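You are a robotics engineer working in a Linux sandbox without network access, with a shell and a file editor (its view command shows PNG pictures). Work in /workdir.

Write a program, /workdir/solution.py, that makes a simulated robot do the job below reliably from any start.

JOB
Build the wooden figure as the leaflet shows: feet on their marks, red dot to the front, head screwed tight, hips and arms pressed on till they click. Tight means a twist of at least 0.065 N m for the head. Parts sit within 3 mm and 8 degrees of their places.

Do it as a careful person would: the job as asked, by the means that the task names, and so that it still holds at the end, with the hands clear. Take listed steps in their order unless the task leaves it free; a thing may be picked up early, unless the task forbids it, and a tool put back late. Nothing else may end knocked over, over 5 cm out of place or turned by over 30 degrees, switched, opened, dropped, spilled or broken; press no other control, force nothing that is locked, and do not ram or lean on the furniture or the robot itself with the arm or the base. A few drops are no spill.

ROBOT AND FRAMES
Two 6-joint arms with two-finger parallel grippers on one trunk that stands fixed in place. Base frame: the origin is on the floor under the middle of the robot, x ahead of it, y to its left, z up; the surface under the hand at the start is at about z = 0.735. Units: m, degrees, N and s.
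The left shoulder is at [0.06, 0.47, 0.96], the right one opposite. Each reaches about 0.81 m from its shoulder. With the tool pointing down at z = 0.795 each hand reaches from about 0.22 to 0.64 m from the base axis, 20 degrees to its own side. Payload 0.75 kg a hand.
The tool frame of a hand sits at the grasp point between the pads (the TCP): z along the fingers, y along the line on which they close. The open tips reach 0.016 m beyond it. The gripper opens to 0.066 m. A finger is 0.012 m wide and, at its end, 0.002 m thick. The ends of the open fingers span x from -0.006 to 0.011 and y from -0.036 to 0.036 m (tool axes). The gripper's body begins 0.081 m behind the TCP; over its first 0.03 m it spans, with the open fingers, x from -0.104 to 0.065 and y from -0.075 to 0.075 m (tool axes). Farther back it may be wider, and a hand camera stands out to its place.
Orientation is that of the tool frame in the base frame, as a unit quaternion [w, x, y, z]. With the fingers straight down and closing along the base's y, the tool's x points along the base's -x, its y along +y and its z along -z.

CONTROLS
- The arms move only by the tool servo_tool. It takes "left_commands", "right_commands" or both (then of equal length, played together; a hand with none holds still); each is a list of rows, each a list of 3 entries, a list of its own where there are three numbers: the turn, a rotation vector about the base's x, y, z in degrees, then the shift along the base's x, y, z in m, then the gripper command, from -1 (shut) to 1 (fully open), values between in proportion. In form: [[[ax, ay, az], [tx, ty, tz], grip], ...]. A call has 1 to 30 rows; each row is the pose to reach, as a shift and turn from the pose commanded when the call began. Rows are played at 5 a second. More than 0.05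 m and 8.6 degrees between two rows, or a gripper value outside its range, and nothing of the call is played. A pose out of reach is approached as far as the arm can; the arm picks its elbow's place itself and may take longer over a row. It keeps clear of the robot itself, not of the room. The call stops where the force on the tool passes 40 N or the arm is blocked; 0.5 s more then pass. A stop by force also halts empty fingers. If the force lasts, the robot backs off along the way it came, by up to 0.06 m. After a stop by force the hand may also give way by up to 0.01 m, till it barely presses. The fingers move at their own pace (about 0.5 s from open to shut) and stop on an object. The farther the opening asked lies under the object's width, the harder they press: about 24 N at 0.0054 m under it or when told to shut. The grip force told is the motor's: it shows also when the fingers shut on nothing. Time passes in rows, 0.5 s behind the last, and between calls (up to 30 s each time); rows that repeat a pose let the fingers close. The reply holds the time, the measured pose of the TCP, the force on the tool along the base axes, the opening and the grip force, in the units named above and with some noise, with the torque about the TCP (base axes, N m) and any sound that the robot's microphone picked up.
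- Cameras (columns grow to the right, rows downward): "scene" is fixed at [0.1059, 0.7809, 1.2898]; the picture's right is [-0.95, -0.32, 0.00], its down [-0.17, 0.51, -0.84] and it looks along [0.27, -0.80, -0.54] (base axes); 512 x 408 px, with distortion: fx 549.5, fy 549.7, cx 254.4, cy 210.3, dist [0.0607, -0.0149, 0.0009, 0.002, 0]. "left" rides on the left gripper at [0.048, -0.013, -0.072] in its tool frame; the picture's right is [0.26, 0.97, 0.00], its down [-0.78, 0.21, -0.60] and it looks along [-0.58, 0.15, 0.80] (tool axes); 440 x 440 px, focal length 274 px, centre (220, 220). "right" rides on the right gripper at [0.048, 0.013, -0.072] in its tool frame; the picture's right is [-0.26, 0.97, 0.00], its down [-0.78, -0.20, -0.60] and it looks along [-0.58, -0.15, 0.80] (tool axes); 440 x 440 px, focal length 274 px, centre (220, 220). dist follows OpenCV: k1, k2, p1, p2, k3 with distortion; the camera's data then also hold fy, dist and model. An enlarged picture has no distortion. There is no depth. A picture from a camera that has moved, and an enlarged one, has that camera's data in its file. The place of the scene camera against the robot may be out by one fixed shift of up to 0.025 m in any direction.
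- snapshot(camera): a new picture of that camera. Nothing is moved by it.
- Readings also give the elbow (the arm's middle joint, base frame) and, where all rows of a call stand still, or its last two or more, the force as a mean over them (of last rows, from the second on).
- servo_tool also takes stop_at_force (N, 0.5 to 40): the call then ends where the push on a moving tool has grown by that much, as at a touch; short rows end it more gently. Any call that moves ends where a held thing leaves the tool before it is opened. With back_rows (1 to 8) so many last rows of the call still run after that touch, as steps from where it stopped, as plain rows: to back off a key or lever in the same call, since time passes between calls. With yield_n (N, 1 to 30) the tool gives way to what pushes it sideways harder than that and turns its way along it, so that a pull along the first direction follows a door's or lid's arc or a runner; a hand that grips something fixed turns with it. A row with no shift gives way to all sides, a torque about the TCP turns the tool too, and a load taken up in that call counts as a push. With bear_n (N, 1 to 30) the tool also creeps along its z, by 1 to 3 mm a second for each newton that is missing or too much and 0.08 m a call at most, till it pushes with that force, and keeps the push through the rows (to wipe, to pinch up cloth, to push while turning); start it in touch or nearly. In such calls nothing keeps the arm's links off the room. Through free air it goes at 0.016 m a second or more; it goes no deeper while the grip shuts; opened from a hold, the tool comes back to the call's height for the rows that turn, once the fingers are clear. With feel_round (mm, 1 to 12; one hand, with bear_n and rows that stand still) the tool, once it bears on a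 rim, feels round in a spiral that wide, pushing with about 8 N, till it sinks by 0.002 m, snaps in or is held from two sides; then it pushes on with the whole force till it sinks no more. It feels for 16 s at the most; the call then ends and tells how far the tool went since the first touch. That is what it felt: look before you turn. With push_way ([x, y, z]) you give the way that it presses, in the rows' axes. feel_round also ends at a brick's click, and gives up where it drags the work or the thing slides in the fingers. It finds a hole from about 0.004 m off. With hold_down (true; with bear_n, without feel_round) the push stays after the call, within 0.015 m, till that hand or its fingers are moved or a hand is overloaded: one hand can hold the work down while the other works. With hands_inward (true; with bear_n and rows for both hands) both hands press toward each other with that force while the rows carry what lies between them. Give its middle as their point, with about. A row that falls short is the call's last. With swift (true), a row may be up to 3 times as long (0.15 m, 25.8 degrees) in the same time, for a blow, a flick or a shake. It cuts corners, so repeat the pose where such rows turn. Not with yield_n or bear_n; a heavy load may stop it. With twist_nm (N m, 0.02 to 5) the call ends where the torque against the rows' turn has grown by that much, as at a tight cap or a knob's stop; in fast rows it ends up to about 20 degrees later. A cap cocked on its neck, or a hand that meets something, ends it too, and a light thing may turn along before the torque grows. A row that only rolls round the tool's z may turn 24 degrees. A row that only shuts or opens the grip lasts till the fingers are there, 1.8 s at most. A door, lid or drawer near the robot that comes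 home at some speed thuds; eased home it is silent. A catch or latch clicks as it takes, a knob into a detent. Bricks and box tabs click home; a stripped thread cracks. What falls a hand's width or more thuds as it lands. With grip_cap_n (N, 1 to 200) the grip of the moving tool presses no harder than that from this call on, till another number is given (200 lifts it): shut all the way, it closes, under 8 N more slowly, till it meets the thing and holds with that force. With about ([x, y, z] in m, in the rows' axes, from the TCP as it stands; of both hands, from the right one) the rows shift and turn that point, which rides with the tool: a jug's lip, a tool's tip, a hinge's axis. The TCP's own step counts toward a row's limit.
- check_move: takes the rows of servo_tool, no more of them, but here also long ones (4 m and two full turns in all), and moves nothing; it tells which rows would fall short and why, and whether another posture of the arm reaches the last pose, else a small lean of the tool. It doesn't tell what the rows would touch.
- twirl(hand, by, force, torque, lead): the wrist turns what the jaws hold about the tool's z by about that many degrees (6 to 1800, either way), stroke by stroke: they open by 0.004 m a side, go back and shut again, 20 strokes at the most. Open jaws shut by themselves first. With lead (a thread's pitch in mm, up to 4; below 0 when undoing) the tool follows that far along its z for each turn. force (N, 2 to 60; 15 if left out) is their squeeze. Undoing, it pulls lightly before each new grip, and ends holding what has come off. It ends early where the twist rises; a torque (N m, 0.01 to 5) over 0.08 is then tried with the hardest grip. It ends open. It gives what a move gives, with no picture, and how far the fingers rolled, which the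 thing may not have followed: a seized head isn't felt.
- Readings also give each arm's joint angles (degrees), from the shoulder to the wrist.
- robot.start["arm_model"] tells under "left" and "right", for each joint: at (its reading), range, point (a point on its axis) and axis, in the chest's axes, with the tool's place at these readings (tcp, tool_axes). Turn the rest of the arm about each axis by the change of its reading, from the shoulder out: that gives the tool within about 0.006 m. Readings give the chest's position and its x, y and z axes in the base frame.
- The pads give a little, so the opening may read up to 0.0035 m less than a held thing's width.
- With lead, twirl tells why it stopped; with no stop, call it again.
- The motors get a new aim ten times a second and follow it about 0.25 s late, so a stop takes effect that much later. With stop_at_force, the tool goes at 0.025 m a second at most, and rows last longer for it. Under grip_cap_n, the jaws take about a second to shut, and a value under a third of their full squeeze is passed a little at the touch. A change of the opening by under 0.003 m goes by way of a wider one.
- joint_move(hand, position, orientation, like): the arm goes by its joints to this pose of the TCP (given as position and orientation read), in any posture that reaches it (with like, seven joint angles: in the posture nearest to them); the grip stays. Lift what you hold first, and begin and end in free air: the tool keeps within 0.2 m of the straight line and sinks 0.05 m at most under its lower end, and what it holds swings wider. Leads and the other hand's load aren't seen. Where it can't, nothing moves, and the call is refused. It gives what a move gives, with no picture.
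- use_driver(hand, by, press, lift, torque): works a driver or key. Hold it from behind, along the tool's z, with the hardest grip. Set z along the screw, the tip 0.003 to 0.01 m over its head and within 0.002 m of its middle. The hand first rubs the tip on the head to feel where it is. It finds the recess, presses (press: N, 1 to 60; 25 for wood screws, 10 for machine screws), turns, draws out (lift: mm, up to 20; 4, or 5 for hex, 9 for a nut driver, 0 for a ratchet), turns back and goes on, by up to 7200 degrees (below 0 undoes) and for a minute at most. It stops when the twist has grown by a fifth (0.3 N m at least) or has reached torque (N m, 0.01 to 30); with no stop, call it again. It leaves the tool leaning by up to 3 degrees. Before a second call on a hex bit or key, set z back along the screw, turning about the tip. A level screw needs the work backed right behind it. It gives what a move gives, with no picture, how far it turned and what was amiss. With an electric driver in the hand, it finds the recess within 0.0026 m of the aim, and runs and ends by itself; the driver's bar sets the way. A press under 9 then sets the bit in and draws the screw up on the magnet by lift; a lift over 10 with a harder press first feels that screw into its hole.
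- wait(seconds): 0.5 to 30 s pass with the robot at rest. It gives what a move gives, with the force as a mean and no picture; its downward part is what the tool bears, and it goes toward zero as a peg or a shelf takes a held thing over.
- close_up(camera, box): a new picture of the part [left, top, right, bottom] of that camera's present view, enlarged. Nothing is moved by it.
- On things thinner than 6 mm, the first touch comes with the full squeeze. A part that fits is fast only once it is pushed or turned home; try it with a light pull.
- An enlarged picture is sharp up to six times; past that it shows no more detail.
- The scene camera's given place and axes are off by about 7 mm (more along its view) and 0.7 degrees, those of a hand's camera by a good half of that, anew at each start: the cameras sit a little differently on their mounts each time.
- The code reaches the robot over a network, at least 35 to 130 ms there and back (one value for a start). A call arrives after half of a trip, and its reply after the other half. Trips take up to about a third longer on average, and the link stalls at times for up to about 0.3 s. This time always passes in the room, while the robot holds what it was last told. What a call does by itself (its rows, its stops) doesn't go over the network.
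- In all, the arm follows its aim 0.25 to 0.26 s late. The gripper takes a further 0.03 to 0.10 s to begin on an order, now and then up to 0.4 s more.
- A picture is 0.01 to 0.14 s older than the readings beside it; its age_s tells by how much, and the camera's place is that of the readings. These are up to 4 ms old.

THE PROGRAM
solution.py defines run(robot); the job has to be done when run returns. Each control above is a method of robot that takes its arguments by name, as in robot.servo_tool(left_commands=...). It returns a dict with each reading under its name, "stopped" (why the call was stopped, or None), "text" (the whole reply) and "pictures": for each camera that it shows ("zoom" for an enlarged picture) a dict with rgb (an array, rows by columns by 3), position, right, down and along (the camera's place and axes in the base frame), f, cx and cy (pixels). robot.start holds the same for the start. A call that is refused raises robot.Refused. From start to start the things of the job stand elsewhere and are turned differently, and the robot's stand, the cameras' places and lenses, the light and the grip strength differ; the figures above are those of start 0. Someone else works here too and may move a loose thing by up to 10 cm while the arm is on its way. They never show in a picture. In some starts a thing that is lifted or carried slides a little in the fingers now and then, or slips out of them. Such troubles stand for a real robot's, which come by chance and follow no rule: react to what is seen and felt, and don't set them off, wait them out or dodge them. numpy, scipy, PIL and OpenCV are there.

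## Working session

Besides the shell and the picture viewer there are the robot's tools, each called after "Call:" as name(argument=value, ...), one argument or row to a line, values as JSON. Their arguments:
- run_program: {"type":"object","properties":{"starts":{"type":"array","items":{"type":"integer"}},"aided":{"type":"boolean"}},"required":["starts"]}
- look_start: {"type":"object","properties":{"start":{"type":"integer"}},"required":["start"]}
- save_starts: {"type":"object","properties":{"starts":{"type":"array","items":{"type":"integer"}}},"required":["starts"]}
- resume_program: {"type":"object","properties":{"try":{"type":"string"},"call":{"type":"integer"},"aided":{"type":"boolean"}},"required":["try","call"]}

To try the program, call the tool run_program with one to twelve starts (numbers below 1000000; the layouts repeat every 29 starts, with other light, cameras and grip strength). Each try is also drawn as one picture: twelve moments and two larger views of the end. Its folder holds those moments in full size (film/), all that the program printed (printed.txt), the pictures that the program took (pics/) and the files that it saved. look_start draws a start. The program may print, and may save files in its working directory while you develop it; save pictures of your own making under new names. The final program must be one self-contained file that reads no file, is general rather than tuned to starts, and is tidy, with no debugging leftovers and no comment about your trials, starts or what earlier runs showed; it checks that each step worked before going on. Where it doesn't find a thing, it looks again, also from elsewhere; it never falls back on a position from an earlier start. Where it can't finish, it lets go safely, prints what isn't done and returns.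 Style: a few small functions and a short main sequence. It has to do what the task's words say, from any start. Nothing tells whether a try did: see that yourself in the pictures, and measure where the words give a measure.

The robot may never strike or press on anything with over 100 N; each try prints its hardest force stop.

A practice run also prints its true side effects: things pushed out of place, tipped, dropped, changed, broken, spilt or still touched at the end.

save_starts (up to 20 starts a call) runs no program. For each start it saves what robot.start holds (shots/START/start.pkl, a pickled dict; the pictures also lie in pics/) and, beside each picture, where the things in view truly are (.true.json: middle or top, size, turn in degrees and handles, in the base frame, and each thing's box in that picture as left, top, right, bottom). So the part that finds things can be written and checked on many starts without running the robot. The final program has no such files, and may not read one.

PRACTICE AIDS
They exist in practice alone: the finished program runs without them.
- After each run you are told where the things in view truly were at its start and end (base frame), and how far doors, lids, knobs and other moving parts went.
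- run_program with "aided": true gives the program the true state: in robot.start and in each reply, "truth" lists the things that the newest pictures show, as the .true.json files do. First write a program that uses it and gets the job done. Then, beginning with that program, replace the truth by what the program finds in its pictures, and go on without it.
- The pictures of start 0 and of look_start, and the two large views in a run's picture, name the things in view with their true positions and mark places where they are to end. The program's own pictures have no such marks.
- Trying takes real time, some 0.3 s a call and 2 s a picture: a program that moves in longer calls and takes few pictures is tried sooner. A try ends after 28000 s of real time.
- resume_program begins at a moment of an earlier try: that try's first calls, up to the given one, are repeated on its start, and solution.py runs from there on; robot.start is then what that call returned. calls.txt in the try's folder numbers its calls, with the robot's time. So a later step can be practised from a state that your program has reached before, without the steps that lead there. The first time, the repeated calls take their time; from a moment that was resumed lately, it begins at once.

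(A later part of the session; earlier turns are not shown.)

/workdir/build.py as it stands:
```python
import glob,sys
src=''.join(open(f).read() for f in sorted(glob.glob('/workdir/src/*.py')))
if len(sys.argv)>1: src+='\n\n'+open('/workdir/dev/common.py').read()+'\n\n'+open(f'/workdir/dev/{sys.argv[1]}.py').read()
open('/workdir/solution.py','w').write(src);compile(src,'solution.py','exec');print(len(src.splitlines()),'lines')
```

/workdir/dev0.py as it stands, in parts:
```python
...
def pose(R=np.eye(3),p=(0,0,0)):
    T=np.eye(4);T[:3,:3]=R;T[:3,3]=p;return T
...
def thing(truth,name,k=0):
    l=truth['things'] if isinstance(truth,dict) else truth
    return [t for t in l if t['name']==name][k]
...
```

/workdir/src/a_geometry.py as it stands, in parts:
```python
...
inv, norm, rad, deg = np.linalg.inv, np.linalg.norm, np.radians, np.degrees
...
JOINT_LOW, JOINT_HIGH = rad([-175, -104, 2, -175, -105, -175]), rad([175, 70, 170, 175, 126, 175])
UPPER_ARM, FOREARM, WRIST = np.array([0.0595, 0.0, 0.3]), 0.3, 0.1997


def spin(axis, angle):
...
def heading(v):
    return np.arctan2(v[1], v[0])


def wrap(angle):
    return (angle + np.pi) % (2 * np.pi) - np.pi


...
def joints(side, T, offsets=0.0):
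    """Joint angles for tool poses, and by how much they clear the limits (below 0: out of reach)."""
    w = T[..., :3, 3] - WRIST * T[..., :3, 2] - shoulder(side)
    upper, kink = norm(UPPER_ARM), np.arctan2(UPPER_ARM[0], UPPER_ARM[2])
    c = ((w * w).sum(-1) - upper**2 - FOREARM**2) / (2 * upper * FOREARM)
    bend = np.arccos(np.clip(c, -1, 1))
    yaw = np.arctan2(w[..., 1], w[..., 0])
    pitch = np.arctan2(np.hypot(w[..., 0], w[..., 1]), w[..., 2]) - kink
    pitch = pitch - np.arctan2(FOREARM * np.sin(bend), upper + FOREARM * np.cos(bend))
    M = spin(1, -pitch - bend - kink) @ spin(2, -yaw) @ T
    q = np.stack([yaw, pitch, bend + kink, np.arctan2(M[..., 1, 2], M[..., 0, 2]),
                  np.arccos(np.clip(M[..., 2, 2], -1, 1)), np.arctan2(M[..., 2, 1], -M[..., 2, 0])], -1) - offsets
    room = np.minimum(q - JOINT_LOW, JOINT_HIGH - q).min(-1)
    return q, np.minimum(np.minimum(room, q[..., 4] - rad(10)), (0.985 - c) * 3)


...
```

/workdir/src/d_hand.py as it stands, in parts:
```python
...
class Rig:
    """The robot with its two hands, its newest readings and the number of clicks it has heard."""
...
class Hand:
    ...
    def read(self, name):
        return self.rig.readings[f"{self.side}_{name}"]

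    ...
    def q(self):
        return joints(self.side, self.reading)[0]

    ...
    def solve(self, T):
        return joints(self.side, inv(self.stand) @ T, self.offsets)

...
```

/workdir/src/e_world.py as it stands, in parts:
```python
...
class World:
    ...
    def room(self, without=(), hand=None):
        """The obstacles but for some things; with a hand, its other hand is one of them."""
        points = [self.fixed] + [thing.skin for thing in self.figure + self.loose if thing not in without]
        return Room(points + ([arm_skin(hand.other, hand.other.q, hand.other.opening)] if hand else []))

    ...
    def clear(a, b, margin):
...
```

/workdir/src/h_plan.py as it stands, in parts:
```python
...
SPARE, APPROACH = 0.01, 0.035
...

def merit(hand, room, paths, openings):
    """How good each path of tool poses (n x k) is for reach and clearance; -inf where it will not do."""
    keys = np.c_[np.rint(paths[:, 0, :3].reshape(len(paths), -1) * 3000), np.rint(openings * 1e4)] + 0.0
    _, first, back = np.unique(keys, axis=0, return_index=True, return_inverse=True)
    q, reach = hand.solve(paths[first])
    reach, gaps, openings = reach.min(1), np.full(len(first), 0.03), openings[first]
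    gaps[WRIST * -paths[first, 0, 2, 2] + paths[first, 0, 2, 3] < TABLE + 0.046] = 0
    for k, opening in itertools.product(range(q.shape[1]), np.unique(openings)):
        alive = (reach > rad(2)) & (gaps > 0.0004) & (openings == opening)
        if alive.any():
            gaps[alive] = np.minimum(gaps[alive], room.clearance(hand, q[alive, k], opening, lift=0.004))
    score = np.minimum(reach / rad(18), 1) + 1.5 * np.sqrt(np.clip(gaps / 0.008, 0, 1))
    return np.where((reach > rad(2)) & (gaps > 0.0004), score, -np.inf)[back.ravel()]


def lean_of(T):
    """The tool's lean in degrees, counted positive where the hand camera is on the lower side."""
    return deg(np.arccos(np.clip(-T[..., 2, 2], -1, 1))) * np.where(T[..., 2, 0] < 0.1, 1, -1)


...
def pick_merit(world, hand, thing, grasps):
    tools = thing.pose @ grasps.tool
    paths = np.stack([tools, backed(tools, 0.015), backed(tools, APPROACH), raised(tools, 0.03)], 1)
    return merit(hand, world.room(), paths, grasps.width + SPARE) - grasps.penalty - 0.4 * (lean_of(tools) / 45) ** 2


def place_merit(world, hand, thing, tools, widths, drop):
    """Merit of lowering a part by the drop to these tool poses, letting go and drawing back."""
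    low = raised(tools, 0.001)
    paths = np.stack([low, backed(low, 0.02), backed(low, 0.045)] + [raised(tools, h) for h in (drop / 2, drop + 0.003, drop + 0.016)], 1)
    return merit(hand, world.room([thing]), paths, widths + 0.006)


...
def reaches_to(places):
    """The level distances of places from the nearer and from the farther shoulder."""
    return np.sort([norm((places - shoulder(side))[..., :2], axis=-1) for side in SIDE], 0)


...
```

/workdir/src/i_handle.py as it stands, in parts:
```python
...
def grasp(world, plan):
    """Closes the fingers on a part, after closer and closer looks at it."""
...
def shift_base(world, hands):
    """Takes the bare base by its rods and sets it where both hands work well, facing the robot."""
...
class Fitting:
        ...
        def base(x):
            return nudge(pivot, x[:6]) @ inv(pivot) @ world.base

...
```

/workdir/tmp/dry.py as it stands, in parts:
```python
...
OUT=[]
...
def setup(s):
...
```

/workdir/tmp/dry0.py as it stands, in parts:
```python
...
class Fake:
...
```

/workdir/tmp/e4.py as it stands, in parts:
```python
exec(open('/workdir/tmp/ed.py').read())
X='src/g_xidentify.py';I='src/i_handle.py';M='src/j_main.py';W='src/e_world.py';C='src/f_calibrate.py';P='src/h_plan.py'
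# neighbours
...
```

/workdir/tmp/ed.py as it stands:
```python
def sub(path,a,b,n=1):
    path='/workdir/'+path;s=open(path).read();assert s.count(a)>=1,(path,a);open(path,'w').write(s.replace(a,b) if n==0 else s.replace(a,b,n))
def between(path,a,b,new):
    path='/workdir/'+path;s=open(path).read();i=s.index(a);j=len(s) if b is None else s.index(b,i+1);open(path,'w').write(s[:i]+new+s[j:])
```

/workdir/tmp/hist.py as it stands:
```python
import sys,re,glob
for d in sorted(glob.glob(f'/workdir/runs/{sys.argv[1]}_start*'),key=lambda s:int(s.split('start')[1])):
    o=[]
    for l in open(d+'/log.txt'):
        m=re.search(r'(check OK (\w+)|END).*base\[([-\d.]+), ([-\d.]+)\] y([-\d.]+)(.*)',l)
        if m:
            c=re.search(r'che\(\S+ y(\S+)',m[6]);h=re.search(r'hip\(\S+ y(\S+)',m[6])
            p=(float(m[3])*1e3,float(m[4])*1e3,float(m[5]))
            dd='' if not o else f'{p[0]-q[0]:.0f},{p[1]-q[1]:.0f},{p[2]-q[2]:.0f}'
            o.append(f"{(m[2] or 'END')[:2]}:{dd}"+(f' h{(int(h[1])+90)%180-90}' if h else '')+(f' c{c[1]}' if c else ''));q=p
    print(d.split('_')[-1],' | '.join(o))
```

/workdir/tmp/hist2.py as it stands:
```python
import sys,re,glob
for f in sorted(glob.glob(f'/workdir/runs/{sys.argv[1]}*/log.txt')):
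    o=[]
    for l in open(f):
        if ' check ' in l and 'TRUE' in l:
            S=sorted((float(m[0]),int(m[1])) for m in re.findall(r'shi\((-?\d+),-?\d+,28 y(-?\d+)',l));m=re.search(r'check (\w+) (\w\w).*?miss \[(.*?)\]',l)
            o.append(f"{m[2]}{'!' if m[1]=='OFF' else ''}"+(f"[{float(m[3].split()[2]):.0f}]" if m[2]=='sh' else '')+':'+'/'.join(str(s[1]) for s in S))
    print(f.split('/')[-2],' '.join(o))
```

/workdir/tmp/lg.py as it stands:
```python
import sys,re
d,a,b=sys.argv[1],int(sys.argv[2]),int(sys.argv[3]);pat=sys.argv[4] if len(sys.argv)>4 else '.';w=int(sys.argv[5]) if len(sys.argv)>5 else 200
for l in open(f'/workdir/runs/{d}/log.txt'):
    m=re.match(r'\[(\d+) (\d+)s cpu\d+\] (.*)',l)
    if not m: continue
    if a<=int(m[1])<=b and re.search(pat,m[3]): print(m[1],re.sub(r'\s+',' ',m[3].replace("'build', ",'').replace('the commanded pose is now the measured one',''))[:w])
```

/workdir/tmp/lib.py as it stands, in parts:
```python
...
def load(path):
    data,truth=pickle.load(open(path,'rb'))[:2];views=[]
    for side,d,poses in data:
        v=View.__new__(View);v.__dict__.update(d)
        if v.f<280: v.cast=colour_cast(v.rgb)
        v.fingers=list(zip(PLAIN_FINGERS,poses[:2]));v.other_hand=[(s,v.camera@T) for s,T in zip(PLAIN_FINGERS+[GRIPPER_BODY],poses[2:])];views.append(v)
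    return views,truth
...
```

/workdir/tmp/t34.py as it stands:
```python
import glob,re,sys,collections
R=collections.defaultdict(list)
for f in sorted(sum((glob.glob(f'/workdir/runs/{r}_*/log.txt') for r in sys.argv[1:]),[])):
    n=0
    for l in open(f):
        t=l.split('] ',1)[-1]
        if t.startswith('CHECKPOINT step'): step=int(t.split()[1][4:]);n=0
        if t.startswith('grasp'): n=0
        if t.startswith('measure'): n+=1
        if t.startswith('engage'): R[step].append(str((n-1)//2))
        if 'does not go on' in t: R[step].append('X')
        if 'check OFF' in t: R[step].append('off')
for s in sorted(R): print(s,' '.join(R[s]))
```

```bash
cd /workdir && python3 - <<'E'
exec(open('tmp/ed.py').read())
sub('src/h_plan.py','''def merit(hand, room, paths, openings):
    """How good each path of tool poses (n x k) is for reach and clearance; -inf where it will not do."""''','''def merit(hand, room, paths, openings, heavy=False):
    """How good each path of tool poses (n x k) is for reach and clearance; -inf where it will not do.

    The straighter the arm, the larger the force that its friction feigns, above all under a heavy load.
    """''')
sub('src/h_plan.py','''np.sqrt(np.clip(gaps / 0.008, 0, 1))
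    return''','''np.sqrt(np.clip(gaps / 0.008, 0, 1))
    score -= (4 if heavy else 0.2) * (1 / np.sin(np.clip(q[..., 2].min(1) - KINK, 0.2, np.pi / 2)) - 1)
    return''')
sub('src/h_plan.py','''    return merit(hand, world.room(), paths, grasps.width + SPARE) - grasps.penalty - 0.4 * (lean_of(tools) / 45) ** 2''','''    score = merit(hand, world.room(), paths, grasps.width + SPARE, thing.name == "base")
    return score - grasps.penalty - 0.4 * (lean_of(tools) / 45) ** 2''')
sub('src/h_plan.py','''paths, widths + 0.006)''','''paths, widths + 0.006, thing.name == "base")''')
sub('src/a_geometry.py','''0.3, 0.1997
''','''0.3, 0.1997
KINK = np.arctan2(UPPER_ARM[0], UPPER_ARM[2])
''')
sub('src/a_geometry.py','''    upper, kink = norm(UPPER_ARM), np.arctan2(UPPER_ARM[0], UPPER_ARM[2])''','''    upper = norm(UPPER_ARM)''')
s=open('src/a_geometry.py').read().replace('kink','KINK');open('src/a_geometry.py','w').write(s)
E
cat > tmp/t41.py <<'E'
exec(open('/workdir/tmp/dry.py').read().split("if __name__")[0])
_p=pick
def pick(world,plan):
    if plan.thing.name=='base':
        b=[deg(plan.hand.solve(T@plan.grasp)[0][2]-KINK) for T in (plan.thing.pose,plan.goal)]
        OUT.append(f"[lean {lean_of(plan.thing.pose@plan.grasp):.0f} z{plan.grasp[2,3]:.2f} bend {b[0]:.0f}->{b[1]:.0f}]")
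    return _p(world,plan)
for s in map(int,sys.argv[1:]):
    rig=Rig(Fake());H=rig.hands;w=setup(s);OUT.clear();t0=time.time()
    OUT.append('(%.2f,%.2f,%.0f) n%.3f'%(*w.base[:2,3],deg(wrap(heading(w.base[:,0])-np.pi/2)),reaches_to(w.base[:3,3])[0]))
    try: shift_base(w,H)
    except Trouble as e: OUT.append(f'!!{e}!!')
    print(s,'%.0fs'%(time.time()-t0),' '.join(OUT),flush=True)
E
(timeout 550 python3 tmp/t41.py $(seq 0 2 28) > tmp/o1.txt &  timeout 550 python3 tmp/t41.py $(seq 1 2 27) > tmp/o2.txt; wait); sort -n tmp/o1.txt tmp/o2.txt
```

```text
0 1s (0.33,0.13,7) n0.434 [lean 20 z0.11 bend 94->90] bas>L4.3(0.30,0.09,0 n0.449)
1 1s (0.36,0.09,0) n0.488
2 1s (0.42,0.09,2) n0.524 [lean 30 z0.05 bend 80->87] bas>L4.4(0.33,0.07,0 n0.486)
3 1s (0.34,0.12,1) n0.447 [lean 20 z0.11 bend 93->87] bas>L4.6(0.30,0.08,0 n0.460)
4 6s (0.51,0.09,178) n0.590 che>R4.5 [lean 20 z0.05 bend 54->59] bas>L2.3(0.32,0.04,15 n0.503)
5 1s (0.32,0.14,3) n0.423 [lean 20 z0.11 bend 98->93] bas>L4.1(0.30,0.10,0 n0.439)
6 1s (0.39,0.08,-0) n0.507 [lean 30 z0.05 bend 85->83] bas>L4.3(0.35,0.06,0 n0.505)
7 2s (0.41,0.07,2) n0.536 [lean 30 z0.05 bend 76->85] bas>L3.6(0.37,0.08,0 n0.501)
8 1s (0.39,0.03,6) n0.549 [lean 30 z0.05 bend 67->86] bas>L3.4(0.37,0.08,0 n0.497)
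9 2s (0.40,0.03,-81) n0.556 [lean 30 z0.05 bend 78->82] bas>L4.3(0.34,0.05,0 n0.504)
10 1s (0.28,0.13,-87) n0.404 [lean 20 z0.11 bend 108->102] bas>L2.9(0.28,0.13,0 n0.404)
11 5s (0.39,0.04,0) n0.543 wai>R4.5 [lean 30 z0.05 bend 72->82] bas>L4.2(0.34,0.05,0 n0.504)
12 0s (0.37,0.08,-3) n0.499
13 21s (0.55,0.07,-96) n0.626 shi>L4.6 che>L3.8 [lean 50 z0.11 bend 47->91] bas>L1.6(0.38,0.08,0 n0.505)
14 2s (0.40,0.03,-10) n0.556 [lean 30 z0.05 bend 73->83] bas>L4.1(0.35,0.06,0 n0.505)
15 1s (0.43,-0.03,95) n0.579 [lean 40 z0.05 bend 70->86] bas>R4.0(0.34,-0.05,0 n0.503)
16 2s (0.43,0.14,-5) n0.499 [lean 20 z0.05 bend 85->79] bas>L3.6(0.38,0.08,0 n0.505)
17 2s (0.36,0.01,95) n0.549 [lean 40 z0.05 bend 79->66] bas>R3.5(0.34,0.05,15 n0.504)
18 4s (0.47,0.08,-79) n0.566 nec>L4.5 [lean 30 z0.05 bend 73->83] bas>L4.1(0.35,0.06,0 n0.505)
19 2s (0.39,-0.01,0) n0.559 [lean 40 z0.05 bend 70->86] bas>R4.0(0.34,-0.05,0 n0.503)
20 1s (0.38,0.08,3) n0.507 [lean 30 z0.05 bend 83->85] bas>L4.4(0.34,0.06,0 n0.494)
21 10s (0.48,-0.01,-46) n0.625 wav>L4.4 [lean 40 z0.11 bend 67->69] bas>L3.0(0.32,-0.04,-15 n0.500)
22 0s (0.37,0.08,5) n0.499
23 2s (0.38,-0.02,2) n0.554 [lean 30 z0.05 bend 69->89] bas>R4.2(0.32,-0.07,0 n0.479)
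24 2s (0.31,-0.02,-84) n0.515 [lean 30 z0.08 bend 81->61] bas>L3.8(0.31,-0.03,0 n0.504)
25 2s (0.36,0.03,89) n0.534 [lean 40 z0.05 bend 77->66] bas>R3.5(0.34,0.05,15 n0.504)
26 1s (0.38,0.09,6) n0.498 [lean 20 z0.05 bend 80->84] bas>L4.5(0.32,0.07,0 n0.483)
27 28s (0.47,0.09,-88) n0.562 shi>L4.6 [lean 30 z0.05 bend 70->86] bas>L4.2(0.31,0.05,0 n0.486)
28 1s (0.36,-0.03,3) n0.538 [lean 30 z0.05 bend 74->81] bas>R4.2(0.32,-0.04,0 n0.505)
```

```bash
cd /workdir && python3 tmp/lg.py 025_start15 560 730 "" 200 | grep -v measure | head -60; python3 tmp/hist.py 025; python3 tmp/hist2.py 025; python3 tmp/t34.py 025
```

```text
563  servo_tool {} None heard: snap
568 check OK hips miss [-0.11 0.31 0.95 -0.1 -1.24 -0.48] TRUE base[0.391, 0.094] y-91.0 shi(-12,9,28 y1 t0) thi(13,0,84 y96 t0) shi(13,9,28 y1 t0) thi(-13,-0,84 y-95 t0) hip(-0,0,164 y-2 t0)
568 CHECKPOINT step5 568
568 best_of none of 0
568 best_of none of 0
568 best_of none of 0
568 best_of none of 0
568 TROUBLE there is no way to bring the waist to the figure ['keep_trying', 'carry_out', 'fetch'] TRUE base[0.391, 0.094] y-91.0 shi(-12,9,28 y1 t0) thi(13,0,84 y96 t0) shi(13,9,28 y1 t0) thi(-13,-0,84 y
568 CHECKPOINT clear 568
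572 find_base left [-0.14 0.1 1.22 -0.46 0.2 0.55]
575 find_base left [-0.23 0.17 -0.04 1.12 -0.18 0.18]
578 find_base left [ 0.13 -0.02 2.29 1.27 -0.25 -0.55]
581 find_base left [-0. -0.01 0.71 1.63 0.1 1.35]
584 find_base left [ 0.55 -0.21 1.56 0.79 0.68 -0.53]
589 find_base right [-0.42 -0.33 1.34 1.72 1.54 0.34]
590 CHECKPOINT survey 590
634 adopt spots 2 missing [] odd []
634 CHECKPOINT step5 634
634 best_of none of 0
634 best_of none of 0
634 best_of none of 0
634 best_of none of 0
634 best_of chest right score 4.09 at [ 0.59 -0.22 0.77] lean 20->20 goal [ 0.4 -0.06 0.73]
637 refind chest 0.49 [ 0.01 -0.04 0.3 0.67 -0.91 0.44]
640 refind chest 0.49 [ 0.03 -0.06 -0.02 0.39 0.05 0.3 ]
646 grasp chest width 26.6/29.2 hold err [ 0.31 -0. 0.01 -0.68 0. 0.93] skew 0
655 set_down at [ 0.4 -0.06 0.73] miss
656 refind chest 0.71 [-0.04 0.02 0.3 -1.54 -0.58 -0.21]
656 best_of waist right score 3.15 at [ 0.66 -0.17 0.74] lean 40->40 goal [0.4 0.1 0.9]
659 refind waist 0.45 [-0.01 -0.04 0.02 7.26 -1.98 0.53]
662 refind waist 0.45 [ 0.02 0. -0.05 -0.26 -0.41 0.15]
668 grasp waist width 21.8/24.0 hold err [-0.26 0.36 0.21 2.51 0. -0.21] skew 0
670 find_base left [ 0.2 -0.01 -0.02 -1.32 0.85 -0.93]
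679 marks -90.3 -> -90.3 ([0.391, 0.094, 0.807], -91.0, 0)
690 engage miss [ 0.17 0.23 -0. -0.57 -0.84 70.1 ]
701 lower 0.003 miss [-0.11 0.39 0. -0.69 0.03 10.71]
704 lower -0.004 miss [-0.1 -0.25 0.26 0.26 0.2 4.15]
709 check OK waist miss [-0.21 0.26 0. 0.36 -0.14 0.13] TRUE base[0.391, 0.094] y-91.0 shi(-12,9,28 y1 t0) thi(13,0,84 y96 t0) shi(13,9,28 y1 t0) thi(-13,-0,84 y-95 t0) wai(1,0,147 y-92 t0) hip(-0,0,164 y
709 CHECKPOINT step6 709
709 best_of none of 0
709 best_of none of 0
709 best_of chest right score 4.50 at [ 0.39 -0.06 0.76] lean 10->10 goal [ 0.4 -0.06 0.73]
714 refind chest 0.06 [-0.01 -0.01 2.89 -3.17 5.23 -0. ]
714 TROUBLE the chest is not where it was ['carry_out', 'fetch', 'move_over', 'pick', 'grasp'] TRUE base[0.391, 0.094] y-91.0 shi(-12,9,28 y1 t0) thi(13,0,84 y96 t0) shi(13,9,28 y1 t0) thi(-13,-0,84 y-95 
714 CHECKPOINT clear 714
716 find_base left [ 0.34 0.15 0.23 -2.5 -3.08 0.02]
718 find_base left [-0.09 -0.11 -0.74 2.25 -0.6 0.3 ]
721 find_base left [ 0.05 -0.09 0.35 2.3 -0.08 0.18]
724 find_base left [ 0.5 -0.18 0.29 1.64 0.69 0.62]
727 find_base left [ 0.04 -0.02 -0.01 2.28 -0.05 0.49]
start15 sh: | sh:-2,1,-2 | sh:0,0,0 | th:0,0,0 | th:0,0,0 | hi:0,0,0 h-2 | wa:0,0,0 h-2 | ch:0,0,0 h-2 c0 | ne:0,0,0 h-1 c0 | he:-7,5,2 h-2 c-2 | ha:1,0,-1 h-2 c-2 | wa:0,0,0 h-2 c-2 | EN:0,0,0 h-2 c-2
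start21 EN:
start22 sh: | sh:1,1,0 | sh:0,0,0 | th:0,0,0 | th:0,-1,0 | hi:0,0,0 h1 | wa:0,0,0 h1 | ch:0,0,0 h1 c1 | ne:0,0,0 h1 c0 | he:0,-3,-1 h1 c1 | ha:0,0,0 h1 c1 | wa:1,-1,0 h0 c0 | EN:0,0,0 h0 c0
start23 EN:
start24 sh: | sh:1,-1,0 | sh:0,0,0 | th:0,0,0 | th:0,0,0 | hi:0,0,0 h1 | wa:0,0,0 h1 | ch:0,0,0 h1 c1 | ne:0,0,0 h1 c1 | he:-1,2,-1 h1 c2 | ha:0,0,0 h1 c2 | wa:1,0,1 h1 c2 | EN:0,0,0 h1 c2
start26 sh: | sh:0,-2,2 | sh:0,0,0 | th:0,0,0 | th:0,0,0 | hi:0,0,0 h1 | wa:0,0,0 h1 | ch:1,0,-2 h1 c1 | ne:0,0,0 h2 c1 | he:-1,2,0 h1 c1 | ha:0,1,0 h1 c1 | wa:0,0,0 h1 c1 | EN:0,0,0 h1 c1
start27 sh: | sh:1,1,0 | sh:0,0,0 | th:0,0,0 | th:-1,0,0 | hi:1,0,0 h-2 | wa:0,0,0 h-2 | ch:0,0,0 h-2 c0 | ne:0,0,0 h-2 c-6 | he:-1,-4,-1 h-2 c-2 | ha:0,0,0 h-2 c-2 | wa:0,0,0 h-2 c-2 | EN:0,0,0 h-2 c-2
start28 sh: | sh:0,1,2 | sh:0,0,0 | th:0,0,0 | th:0,0,0 | hi:0,0,-1 h2 | wa:0,0,0 h2 | ch:0,0,0 h2 c0 | ne:0,0,0 h2 c2 | he:-3,2,-1 h2 c2 | ha:0,0,0 h2 c2 | wa:2,-1,-1 h1 c1 | EN:0,0,0 h1 c1
025_start15 sh[-0]:0 sh[2]:1/1 sh[-1]:1/1 th:1/1 th:1/1 hi:1/1 wa:1/1 ch:1/1 ne:1/1 he:0/0 ha:0/0 wa:0/0
025_start21 
025_start22 sh![4]:3 sh[2]:0 sh[0]:-1/1 sh[2]:-1/1 th:-2/1 th:-2/1 hi:-2/1 wa:-2/1 ch:-2/1 ne:-2/1 he:-1/1 ha:-1/1 wa:-2/1
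025_start23 
025_start24 sh[1]:1 sh[-0]:2/1 sh[1]:2/1 th:2/2 th:2/2 hi:2/2 wa:2/2 ch:2/2 ne:2/2 he:2/2 ha:2/2 wa:2/1
025_start26 sh![4]:2 sh[1]:-1 sh[1]:0/-1 sh[0]:0/-1 th:-1/-1 th:-1/-1 hi:0/-1 wa:0/-1 ch:0/0 ne:1/0 he:0/0 ha:1/0 wa:1/0
025_start27 sh[1]:2 sh![4]:2/2 sh[-0]:-1/2 sh[-1]:-1/2 th:-1/2 th:-1/2 hi:-1/2 wa:-1/2 ch:-1/2 ne:-1/2 he:-2/1 ha:-2 wa:-2/1
025_start28 sh[0]:1 sh![-5]:0/3 sh[-1]:-2/2 sh[1]:-2/2 th:-2/2 th:-2/2 hi:-1/2 wa:-1/2 ch:-1/2 ne:-1/3 he:-1/3 ha:-1/3 wa:-2/2
0 1 1 off 1 1 off 1 1
1 1 1 1 1 1 off 1 off
2 1 1 1 1 1 1
3 1 1 1 1 1 1
4 1 1 1 1 1 1
5 1 1 1 1 1 1
6 1 1 1 1 1 1
7 1 1 1 2 1 1
8 1 1 1 1 1 2
9 1 1 1 1 1 1
10 1 1 1 1 1 1
```

```bash
cd /workdir && python3 build.py full
```

```text
2373 lines
```

Call:
run_program(
  starts=[50,52,42,33,35,40,46,48],
  aided=true,
)

```text
start 50: the program ran to its end; ended at 1013 s after 806 calls; force stops 0; side effects: none; picture: runs/027_start50/film.png
truly, at the start (base frame, m): figure base middle [0.474, 0.0, 0.807], turned -135.0 degrees; shin with foot middle [0.531, -0.151, 0.763], turned -129.0 degrees; thigh middle [0.637, 0.165, 0.763], turned 45.0 degrees; shin with foot middle [0.369, 0.039, 0.763], turned 62.0 degrees; thigh middle [0.524, -0.086, 0.763], turned -89.0 degrees; waist ball middle [0.407, -0.303, 0.742], turned -49.0 degrees; chest piece middle [0.494, -0.213, 0.756], turned -159.0 degrees; neck middle [0.58, -0.136, 0.74], turned -136.0 degrees; hips with spine middle [0.415, -0.182, 0.798], turned 37.0 degrees; head middle [0.337, -0.193, 0.764], turned 34.0 degrees; hanging arm middle [0.53, 0.154, 0.742], turned 131.0 degrees; waving arm middle [0.316, -0.054, 0.742], turned -156.0 degrees; trunk parts board middle [0.405, -0.175, 0.749],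 turned -135.0 degrees; leaflet middle [0.66, -0.243, 0.868], turned -135.0 degrees; leg parts board middle [0.633, 0.053, 0.751], turned -135.0 degrees
truly, at the end (base frame, m): figure base middle [0.318, -0.033, 0.807], turned -103.0 degrees; shin with foot middle [0.312, -0.018, 0.783], turned -104.0 degrees; thigh middle [0.315, -0.046, 0.839], turned -37.0 degrees; shin with foot middle [0.307, -0.044, 0.783], turned -101.0 degrees; thigh middle [0.322, -0.02, 0.839], turned -52.0 degrees; waist ball middle [0.318, -0.034, 0.902], turned 119.0 degrees; chest piece middle [0.318, -0.033, 0.93], turned -102.0 degrees; neck middle [0.319, -0.033, 0.957], turned -132.0 degrees; hips with spine middle [0.318, -0.033, 0.919], turned 78.0 degrees; head middle [0.318, -0.033, 0.979], turned -140.0 degrees; hanging arm middle [0.328, 0.013, 0.899], turned -101.0 degrees; waving arm middle [0.303, -0.103, 0.965], turned -103.0 degrees; trunk parts board middle [0.405, -0.175, 0.749], turned -135.0 degrees
The figure is built.

start 52: the program ran to its end; ended at 1044 s after 799 calls; force stops 0; side effects: none; picture: runs/027_start52/film.png
truly, at the start (base frame, m): figure base middle [0.38, -0.018, 0.807], turned -88.0 degrees; shin with foot middle [0.254, -0.13, 0.763], turned -22.0 degrees; thigh middle [0.416, 0.2, 0.763], turned -64.0 degrees; shin with foot middle [0.54, -0.078, 0.763], turned 37.0 degrees; thigh middle [0.285, 0.009, 0.763], turned 62.0 degrees; waist ball middle [0.474, -0.087, 0.742], turned -92.0 degrees; chest piece middle [0.504, -0.25, 0.768], turned 80.0 degrees; neck middle [0.26, 0.093, 0.74], turned 174.0 degrees; hips with spine middle [0.547, 0.045, 0.786], turned 15.0 degrees; head middle [0.443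, -0.264, 0.764], turned 102.0 degrees; hanging arm middle [0.34, 0.142, 0.742], turned 167.0 degrees; waving arm middle [0.334, -0.192, 0.742], turned -115.0 degrees; trunk parts board middle [0.466, -0.2, 0.749], turned -91.0 degrees; leg parts board middle [0.46, 0.135, 0.751], turned -90.0 degrees; leaflet middle [0.689, -0.055, 0.868], turned -90.0 degrees
truly, at the end (base frame, m): figure base middle [0.344, -0.046, 0.807], turned -95.0 degrees; shin with foot middle [0.336, -0.032, 0.783], turned -94.0 degrees; thigh middle [0.343, -0.059, 0.839], turned -27.0 degrees; shin with foot middle [0.333, -0.059, 0.783], turned -93.0 degrees; thigh middle [0.345, -0.033, 0.839], turned 96.0 degrees; waist ball middle [0.344, -0.047, 0.902], turned -50.0 degrees; chest piece middle [0.344, -0.046, 0.93], turned -93.0 degrees; neck middle [0.344, -0.047, 0.957], turned -102.0 degrees; hips with spine middle [0.344, -0.046, 0.919], turned 86.0 degrees; head middle [0.344, -0.046, 0.979], turned -47.0 degrees; hanging arm middle [0.346, 0.001, 0.899], turned -93.0 degrees; waving arm middle [0.339, -0.117, 0.965], turned -94.0 degrees; yellow t-shirt middle [0.452, 0.369, 0.761], its own corners (two of the hem, then the upper outer ends) [[0.47, 0.361, 0.736], [0.436, 0.419, 0.736], [0.414, 0.456, 0.74], [0.519, 0.296, 0.736]], the middle of its top edge [0.452, 0.484, 0.736], 24% lying open; trunk parts board middle [0.466, -0.2, 0.749], turned -91.0 degrees; leg parts board middle [0.46, 0.135, 0.751], turned -90.0 degrees
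Setback: the shin is not on the figure as it should be
The figure is built.

start 42: the program ran to its end; ended at 620 s after 416 calls; force stops 7, the hardest at 40 N; side effects: none; picture: runs/027_start42/film.png
truly, at the start (base frame, m): figure base middle [0.542, 0.074, 0.807], turned 174.0 degrees; shin with foot middle [0.494, 0.222, 0.775], turned -26.0 degrees; thigh middle [0.349, 0.199, 0.763], turned 72.0 degrees; shin with foot middle [0.357, 0.153, 0.763], turned 176.0 degrees; thigh middle [0.538, 0.196, 0.775], turned -42.0 degrees; waist ball middle [0.662, 0.206, 0.742], turned 38.0 degrees; chest piece middle [0.412, 0.073, 0.756], turned 137.0 degrees; neck middle [0.376, -0.13, 0.74], turned 126.0 degrees; hips with spine middle [0.6, -0.054, 0.798], turned 27.0 degrees; head middle [0.529, -0.149, 0.764], turned -94.0 degrees; hanging arm middle [0.436, 0.216, 0.742], turned -173.0 degrees; waving arm middle [0.397, -0.044, 0.742], turned -126.0 degrees; leg parts board middle [0.56, 0.235, 0.751], turned -90.0 degrees; trunk parts board middle [0.568, -0.101, 0.749], turned -94.0 degrees
truly, at the end (base frame, m): figure base middle [0.538, 0.074, 0.807], turned 174.0 degrees; shin with foot middle [0.494, 0.222, 0.775], turned -26.0 degrees; thigh middle [0.349, 0.199, 0.763], turned 72.0 degrees; shin with foot middle [0.328, -0.029, 0.763], turned 85.0 degrees; thigh middle [0.538, 0.196, 0.775], turned -42.0 degrees; waist ball middle [0.662, 0.206, 0.742], turned 38.0 degrees; chest piece middle [0.443, -0.056, 0.756], turned 120.0 degrees; neck middle [0.376, -0.13, 0.74], turned 126.0 degrees; hips with spine middle [0.6, -0.054, 0.798], turned 27.0 degrees; head middle [0.529, -0.149, 0.764], turned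 -94.0 degrees; hanging arm middle [0.436, 0.216, 0.742], turned -173.0 degrees; waving arm middle [0.397, -0.044, 0.742], turned -126.0 degrees; leg parts board middle [0.56, 0.235, 0.751], turned -90.0 degrees; leaflet middle [0.794, 0.047, 0.868], turned -91.0 degrees; trunk parts board middle [0.568, -0.101, 0.749], turned -94.0 degrees; yellow t-shirt middle [0.552, 0.469, 0.761], its own corners (two of the hem, then the upper outer ends) [[0.57, 0.461, 0.736], [0.536, 0.52, 0.736], [0.514, 0.556, 0.74], [0.618, 0.396, 0.736]], the middle of its top edge [0.552, 0.584, 0.736], 24% lying open
Setback: the left hand was stopped: stopped in row 15 (left hand): the force on the tool passed its limit at 40 N (the readings are from after the stop); the commanded pose is now the measured one
Setback: the left hand was stopped: stopped in row 14 (left hand): the force on the tool passed its limit at 40 N (the readings are from after the stop); the commanded pose is now the measured one
Setback: the left hand was stopped: stopped in row 15 (left hand): the force on the tool passed its limit at 40 N (the readings are from after the stop); the commanded pose is now the measured one
CAPPED

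start 33: the program ran to its end; ended at 1032 s after 763 calls; force stops 0; side effects: none; picture: runs/027_start33/film.png
truly, at the start (base frame, m): figure base middle [0.501, 0.085, 0.807], turned 88.0 degrees; shin with foot middle [0.569, 0.266, 0.743], turned 9.0 degrees; thigh middle [0.509, 0.337, 0.763], turned -115.0 degrees; shin with foot middle [0.292, 0.138, 0.763], turned 152.0 degrees; thigh middle [0.402, 0.047, 0.763], turned 162.0 degrees; waist ball middle [0.4, 0.129, 0.742], turned -10.0 degrees; chest piece middle [0.337, 0.051, 0.756], turned 81.0 degrees; neck middle [0.347, -0.161, 0.74], turned -40.0 degrees; hips with spine middle [0.511, -0.124, 0.798], turned -87.0 degrees; head middle [0.419, -0.127, 0.764], turned -170.0 degrees; hanging arm middle [0.308, 0.27, 0.742], turned -173.0 degrees; waving arm middle [0.323, -0.078, 0.742], turned -132.0 degrees; leg parts board middle [0.45, 0.231, 0.751], turned -88.0 degrees; yellow t-shirt middle [0.452, 0.469, 0.761], its own corners (two of the hem, then the upper outer ends) [[0.47, 0.461, 0.736], [0.436, 0.52, 0.736], [0.414, 0.556, 0.74], [0.518, 0.396, 0.736]], the middle of its top edge [0.452, 0.584, 0.736], 24% lying open; leaflet middle [0.689, 0.048, 0.868], turned -89.0 degrees; trunk parts board middle [0.469, -0.084, 0.749], turned -87.0 degrees
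truly, at the end (base frame, m): figure base middle [0.318, 0.052, 0.807], turned -75.0 degrees; thigh middle [0.322, 0.039, 0.839], turned -159.0 degrees; waist ball middle [0.319, 0.052, 0.902], turned -26.0 degrees; chest piece middle [0.319, 0.052, 0.93], turned -76.0 degrees; neck middle [0.319, 0.053, 0.957], turned -68.0 degrees; hips with spine middle [0.318, 0.052, 0.919], turned -76.0 degrees; head middle [0.318, 0.052, 0.979], turned 72.0 degrees; hanging arm middle [0.307, 0.099, 0.899], turned -74.0 degrees; waving arm middle [0.337, -0.016, 0.965], turned -74.0 degrees; yellow t-shirt middle [0.452, 0.469, 0.761], its own corners (two of the hem, then the upper outer ends) [[0.47, 0.461, 0.736], [0.436, 0.52, 0.736], [0.414, 0.556, 0.74], [0.518, 0.396, 0.736]], the middle of its top edge [0.452, 0.584, 0.736], 24% lying open; leg parts board middle [0.45, 0.231, 0.751], turned -88.0 degrees
The figure is built.

start 35: the program ran to its end; ended at 1140 s after 797 calls; force stops 0; side effects: none; picture: runs/027_start35/film.png
truly, at the start (base frame, m): figure base middle [0.385, 0.085, 0.807], turned -90.0 degrees; shin with foot middle [0.266, 0.081, 0.763], turned 19.0 degrees; thigh middle [0.513, 0.043, 0.763], turned -20.0 degrees; shin with foot middle [0.406, 0.163, 0.754], turned -2.0 degrees; thigh middle [0.242, 0.144, 0.763], turned -151.0 degrees; waist ball middle [0.48, -0.136, 0.754], turned -100.0 degrees; chest piece middle [0.527, 0.108, 0.756], turned -162.0 degrees; neck middle [0.569, -0.066, 0.74], turned -91.0 degrees; hips with spine middle [0.304, -0.17, 0.786], turned 166.0 degrees; head middle [0.369, -0.155, 0.752], turned 9.0 degrees; hanging arm middle [0.319, 0.24, 0.742], turned 175.0 degrees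; waving arm middle [0.323, -0.077, 0.742], turned -140.0 degrees; leg parts board middle [0.46, 0.26, 0.751], turned -87.0 degrees; trunk parts board middle [0.468, -0.088, 0.749], turned -93.0 degrees; yellow t-shirt middle [0.452, 0.469, 0.761], its own corners (two of the hem, then the upper outer ends) [[0.47, 0.461, 0.736], [0.436, 0.519, 0.736], [0.414, 0.556, 0.74], [0.519, 0.396, 0.736]], the middle of its top edge [0.452, 0.584, 0.736], 24% lying open; leaflet middle [0.689, 0.045, 0.868], turned -90.0 degrees
truly, at the end (base frame, m): figure base middle [0.354, 0.06, 0.807], turned -89.0 degrees; shin with foot middle [0.344, 0.073, 0.783], turned -88.0 degrees; thigh middle [0.354, 0.046, 0.839], turned -69.0 degrees; shin with foot middle [0.345, 0.047, 0.783], turned -90.0 degrees; thigh middle [0.353, 0.073, 0.839], turned -82.0 degrees; waist ball middle [0.354, 0.06, 0.902], turned -100.0 degrees; chest piece middle [0.353, 0.059, 0.93], turned -93.0 degrees; neck middle [0.353, 0.059, 0.957], turned -62.0 degrees; hips with spine middle [0.354, 0.06, 0.919], turned 91.0 degrees; head middle [0.354, 0.06, 0.979], turned -154.0 degrees; hanging arm middle [0.354, 0.107, 0.899], turned -86.0 degrees; waving arm middle [0.352, -0.011, 0.965], turned -89.0 degrees; yellow t-shirt middle [0.452, 0.469, 0.761], its own corners (two of the hem, then the upper outer ends) [[0.47, 0.461, 0.736], [0.436, 0.519, 0.736], [0.414, 0.556, 0.74], [0.519, 0.396, 0.736]], the middle of its top edge [0.452, 0.584, 0.736], 24% lying open; leg parts board middle [0.46, 0.26, 0.751], turned -87.0 degrees
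The figure is built.

start 40: the program ran to its end; ended at 1032 s after 781 calls; force stops 0; side effects: none; picture: runs/027_start40/film.png
truly, at the start (base frame, m): figure base middle [0.385, 0.035, 0.807], turned -90.0 degrees; shin with foot middle [0.554, 0.01, 0.763], turned -82.0 degrees; thigh middle [0.381, 0.279, 0.763], turned 159.0 degrees; shin with foot middle [0.564, 0.25, 0.763], turned -60.0 degrees; thigh middle [0.541, -0.031, 0.763], turned -131.0 degrees; waist ball middle [0.274, 0.042, 0.742], turned 60.0 degrees; chest piece middle [0.46, -0.041, 0.748], turned -1.0 degrees; neck middle [0.474, -0.205, 0.752], turned -70.0 degrees; hips with spine middle [0.553, -0.112, 0.786], turned -86.0 degrees; head middle [0.424, -0.187, 0.764], turned -90.0 degrees; hanging arm middle [0.327, 0.175, 0.742], turned -167.0 degrees; waving arm middle [0.317, -0.096, 0.742], turned -113.0 degrees; leg parts board middle [0.46, 0.185, 0.751], turned -90.0 degrees; trunk parts board middle [0.46, -0.137, 0.749], turned -90.0 degrees; yellow t-shirt middle [0.452, 0.419, 0.761], its own corners (two of the hem, then the upper outer ends) [[0.47, 0.411, 0.736], [0.436, 0.469, 0.736], [0.414, 0.506, 0.74], [0.519, 0.346, 0.736]], the middle of its top edge [0.452, 0.534, 0.736], 24% lying open
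truly, at the end (base frame, m): figure base middle [0.336, 0.042, 0.807], turned -91.0 degrees; shin with foot middle [0.327, 0.029, 0.783], turned -90.0 degrees; thigh middle [0.336, 0.055, 0.839], turned -118.0 degrees; shin with foot middle [0.327, 0.056, 0.783], turned -95.0 degrees; thigh middle [0.335, 0.028, 0.839], turned -69.0 degrees; waist ball middle [0.336, 0.041, 0.902], turned 47.0 degrees; chest piece middle [0.336, 0.041, 0.93], turned -92.0 degrees; neck middle [0.336, 0.042, 0.957], turned -51.0 degrees; hips with spine middle [0.336, 0.042, 0.919], turned -91.0 degrees; head middle [0.336, 0.042, 0.979], turned 141.0 degrees; hanging arm middle [0.338, 0.089, 0.899], turned -93.0 degrees; waving arm middle [0.333, -0.029, 0.965], turned -93.0 degrees; yellow t-shirt middle [0.452, 0.419, 0.761], its own corners (two of the hem, then the upper outer ends) [[0.47, 0.411, 0.736], [0.436, 0.469, 0.736], [0.414, 0.506, 0.74], [0.519, 0.346, 0.736]], the middle of its top edge [0.452, 0.534, 0.736], 24% lying open; leg parts board middle [0.46, 0.185, 0.751], turned -90.0 degrees
The figure is built.

start 46: the program ran to its end; ended at 1262 s after 908 calls; force stops 0; side effects: none; picture: runs/027_start46/film.png
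truly, at the start (base frame, m): figure base middle [0.358, 0.009, 0.807], turned 5.0 degrees; shin with foot middle [0.597, 0.053, 0.763], turned 120.0 degrees; thigh middle [0.572, 0.098, 0.763], turned 162.0 degrees; shin with foot middle [0.504, 0.22, 0.775], turned 20.0 degrees; thigh middle [0.297, 0.141, 0.763], turned 121.0 degrees; waist ball middle [0.464, -0.124, 0.754], turned 27.0 degrees; chest piece middle [0.404, -0.22, 0.756], turned -170.0 degrees; neck middle [0.512, 0.028, 0.74], turned -180.0 degrees; hips with spine middle [0.588, -0.229, 0.786], turned 167.0 degrees; head middle [0.474, -0.187, 0.764], turned -90.0 degrees; hanging arm middle [0.379, 0.224, 0.742], turned -148.0 degrees; waving arm middle [0.352, -0.127, 0.742], turned -124.0 degrees; trunk parts board middle [0.51, -0.137, 0.749], turned -90.0 degrees; leg parts board middle [0.528, 0.224, 0.751], turned -92.0 degrees; yellow t-shirt middle [0.502, 0.419, 0.761], its own corners (two of the hem, then the upper outer ends) [[0.52, 0.411, 0.736], [0.486, 0.469, 0.736], [0.464, 0.506, 0.74], [0.569, 0.346, 0.736]], the middle of its top edge [0.502, 0.534, 0.736], 24% lying open; leaflet middle [0.748, 0.0, 0.868], turned -90.0 degrees
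truly, at the end (base frame, m): figure base middle [0.359, 0.058, 0.807], turned -91.0 degrees; shin with foot middle [0.35, 0.046, 0.783], turned -93.0 degrees; thigh middle [0.359, 0.045, 0.839], turned 121.0 degrees; shin with foot middle [0.35, 0.071, 0.783], turned -90.0 degrees; thigh middle [0.359, 0.071, 0.839], turned 47.0 degrees; waist ball middle [0.359, 0.059, 0.902], turned 104.0 degrees; chest piece middle [0.359, 0.058, 0.93], turned -89.0 degrees; neck middle [0.359, 0.058, 0.957], turned -167.0 degrees; hips with spine middle [0.359, 0.058, 0.919], turned -89.0 degrees; head middle [0.359, 0.058, 0.979], turned -113.0 degrees; hanging arm middle [0.359, 0.106, 0.899], turned -89.0 degrees; waving arm middle [0.359, -0.013, 0.965], turned -92.0 degrees; yellow t-shirt middle [0.502, 0.419, 0.761], its own corners (two of the hem, then the upper outer ends) [[0.52, 0.411, 0.736], [0.486, 0.469, 0.736], [0.464, 0.506, 0.74], [0.569, 0.346, 0.736]], the middle of its top edge [0.502, 0.534, 0.736], 24% lying open; leg parts board middle [0.528, 0.224, 0.751], turned -92.0 degrees
Setback: the shin is not in the fingers as it should be
The figure is built.

start 48: the program ran to its end; ended at 933 s after 726 calls; force stops 0; side effects: none; picture: runs/027_start48/film.png
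truly, at the start (base frame, m): figure base middle [0.385, -0.015, 0.807], turned -90.0 degrees; shin with foot middle [0.45, 0.06, 0.743], turned 52.0 degrees; thigh middle [0.265, -0.014, 0.763], turned 70.0 degrees; shin with foot middle [0.38, 0.07, 0.743], turned 41.0 degrees; thigh middle [0.384, 0.239, 0.763], turned 176.0 degrees; waist ball middle [0.506, -0.151, 0.754], turned 173.0 degrees; chest piece middle [0.512, 0.025, 0.756], turned -103.0 degrees; neck middle [0.43, -0.293, 0.74], turned -61.0 degrees; hips with spine middle [0.555, -0.051, 0.786], turned -172.0 degrees; head middle [0.435, -0.236, 0.764], turned -86.0 degrees; hanging arm middle [0.299, 0.14, 0.742], turned -155.0 degrees; waving arm middle [0.309, -0.206, 0.742], turned -122.0 degrees; leg parts board middle [0.458, 0.154, 0.751], turned -84.0 degrees; yellow t-shirt middle [0.452, 0.369, 0.761], its own corners (two of the hem, then the upper outer ends) [[0.47, 0.361, 0.736], [0.436, 0.419, 0.736], [0.414, 0.456, 0.74], [0.519, 0.296, 0.736]], the middle of its top edge [0.452, 0.484, 0.736], 24% lying open; trunk parts board middle [0.467, -0.184, 0.749], turned -86.0 degrees; leaflet middle [0.689, -0.055, 0.868], turned -90.0 degrees
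truly, at the end (base frame, m): figure base middle [0.343, -0.052, 0.807], turned -91.0 degrees; shin with foot middle [0.334, -0.064, 0.783], turned -95.0 degrees; thigh middle [0.343, -0.04, 0.839], turned 96.0 degrees; shin with foot middle [0.334, -0.039, 0.783], turned -93.0 degrees; thigh middle [0.342, -0.065, 0.839], turned 173.0 degrees; waist ball middle [0.343, -0.052, 0.902], turned -143.0 degrees; chest piece middle [0.343, -0.052, 0.93], turned -89.0 degrees; neck middle [0.343, -0.051, 0.957], turned -30.0 degrees; hips with spine middle [0.343, -0.052, 0.919], turned -89.0 degrees; head middle [0.343, -0.052, 0.979], turned 70.0 degrees; hanging arm middle [0.342, -0.004, 0.899], turned -88.0 degrees; waving arm middle [0.344, -0.123, 0.965], turned -89.0 degrees; yellow t-shirt middle [0.452, 0.369, 0.761], its own corners (two of the hem, then the upper outer ends) [[0.47, 0.361, 0.736], [0.436, 0.419, 0.736], [0.414, 0.456, 0.74], [0.519, 0.296, 0.736]], the middle of its top edge [0.452, 0.484, 0.736], 24% lying open; trunk parts board middle [0.467, -0.184, 0.749], turned -86.0 degrees; leg parts board middle [0.458, 0.154, 0.751], turned -84.0 degrees
The figure is built.
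```

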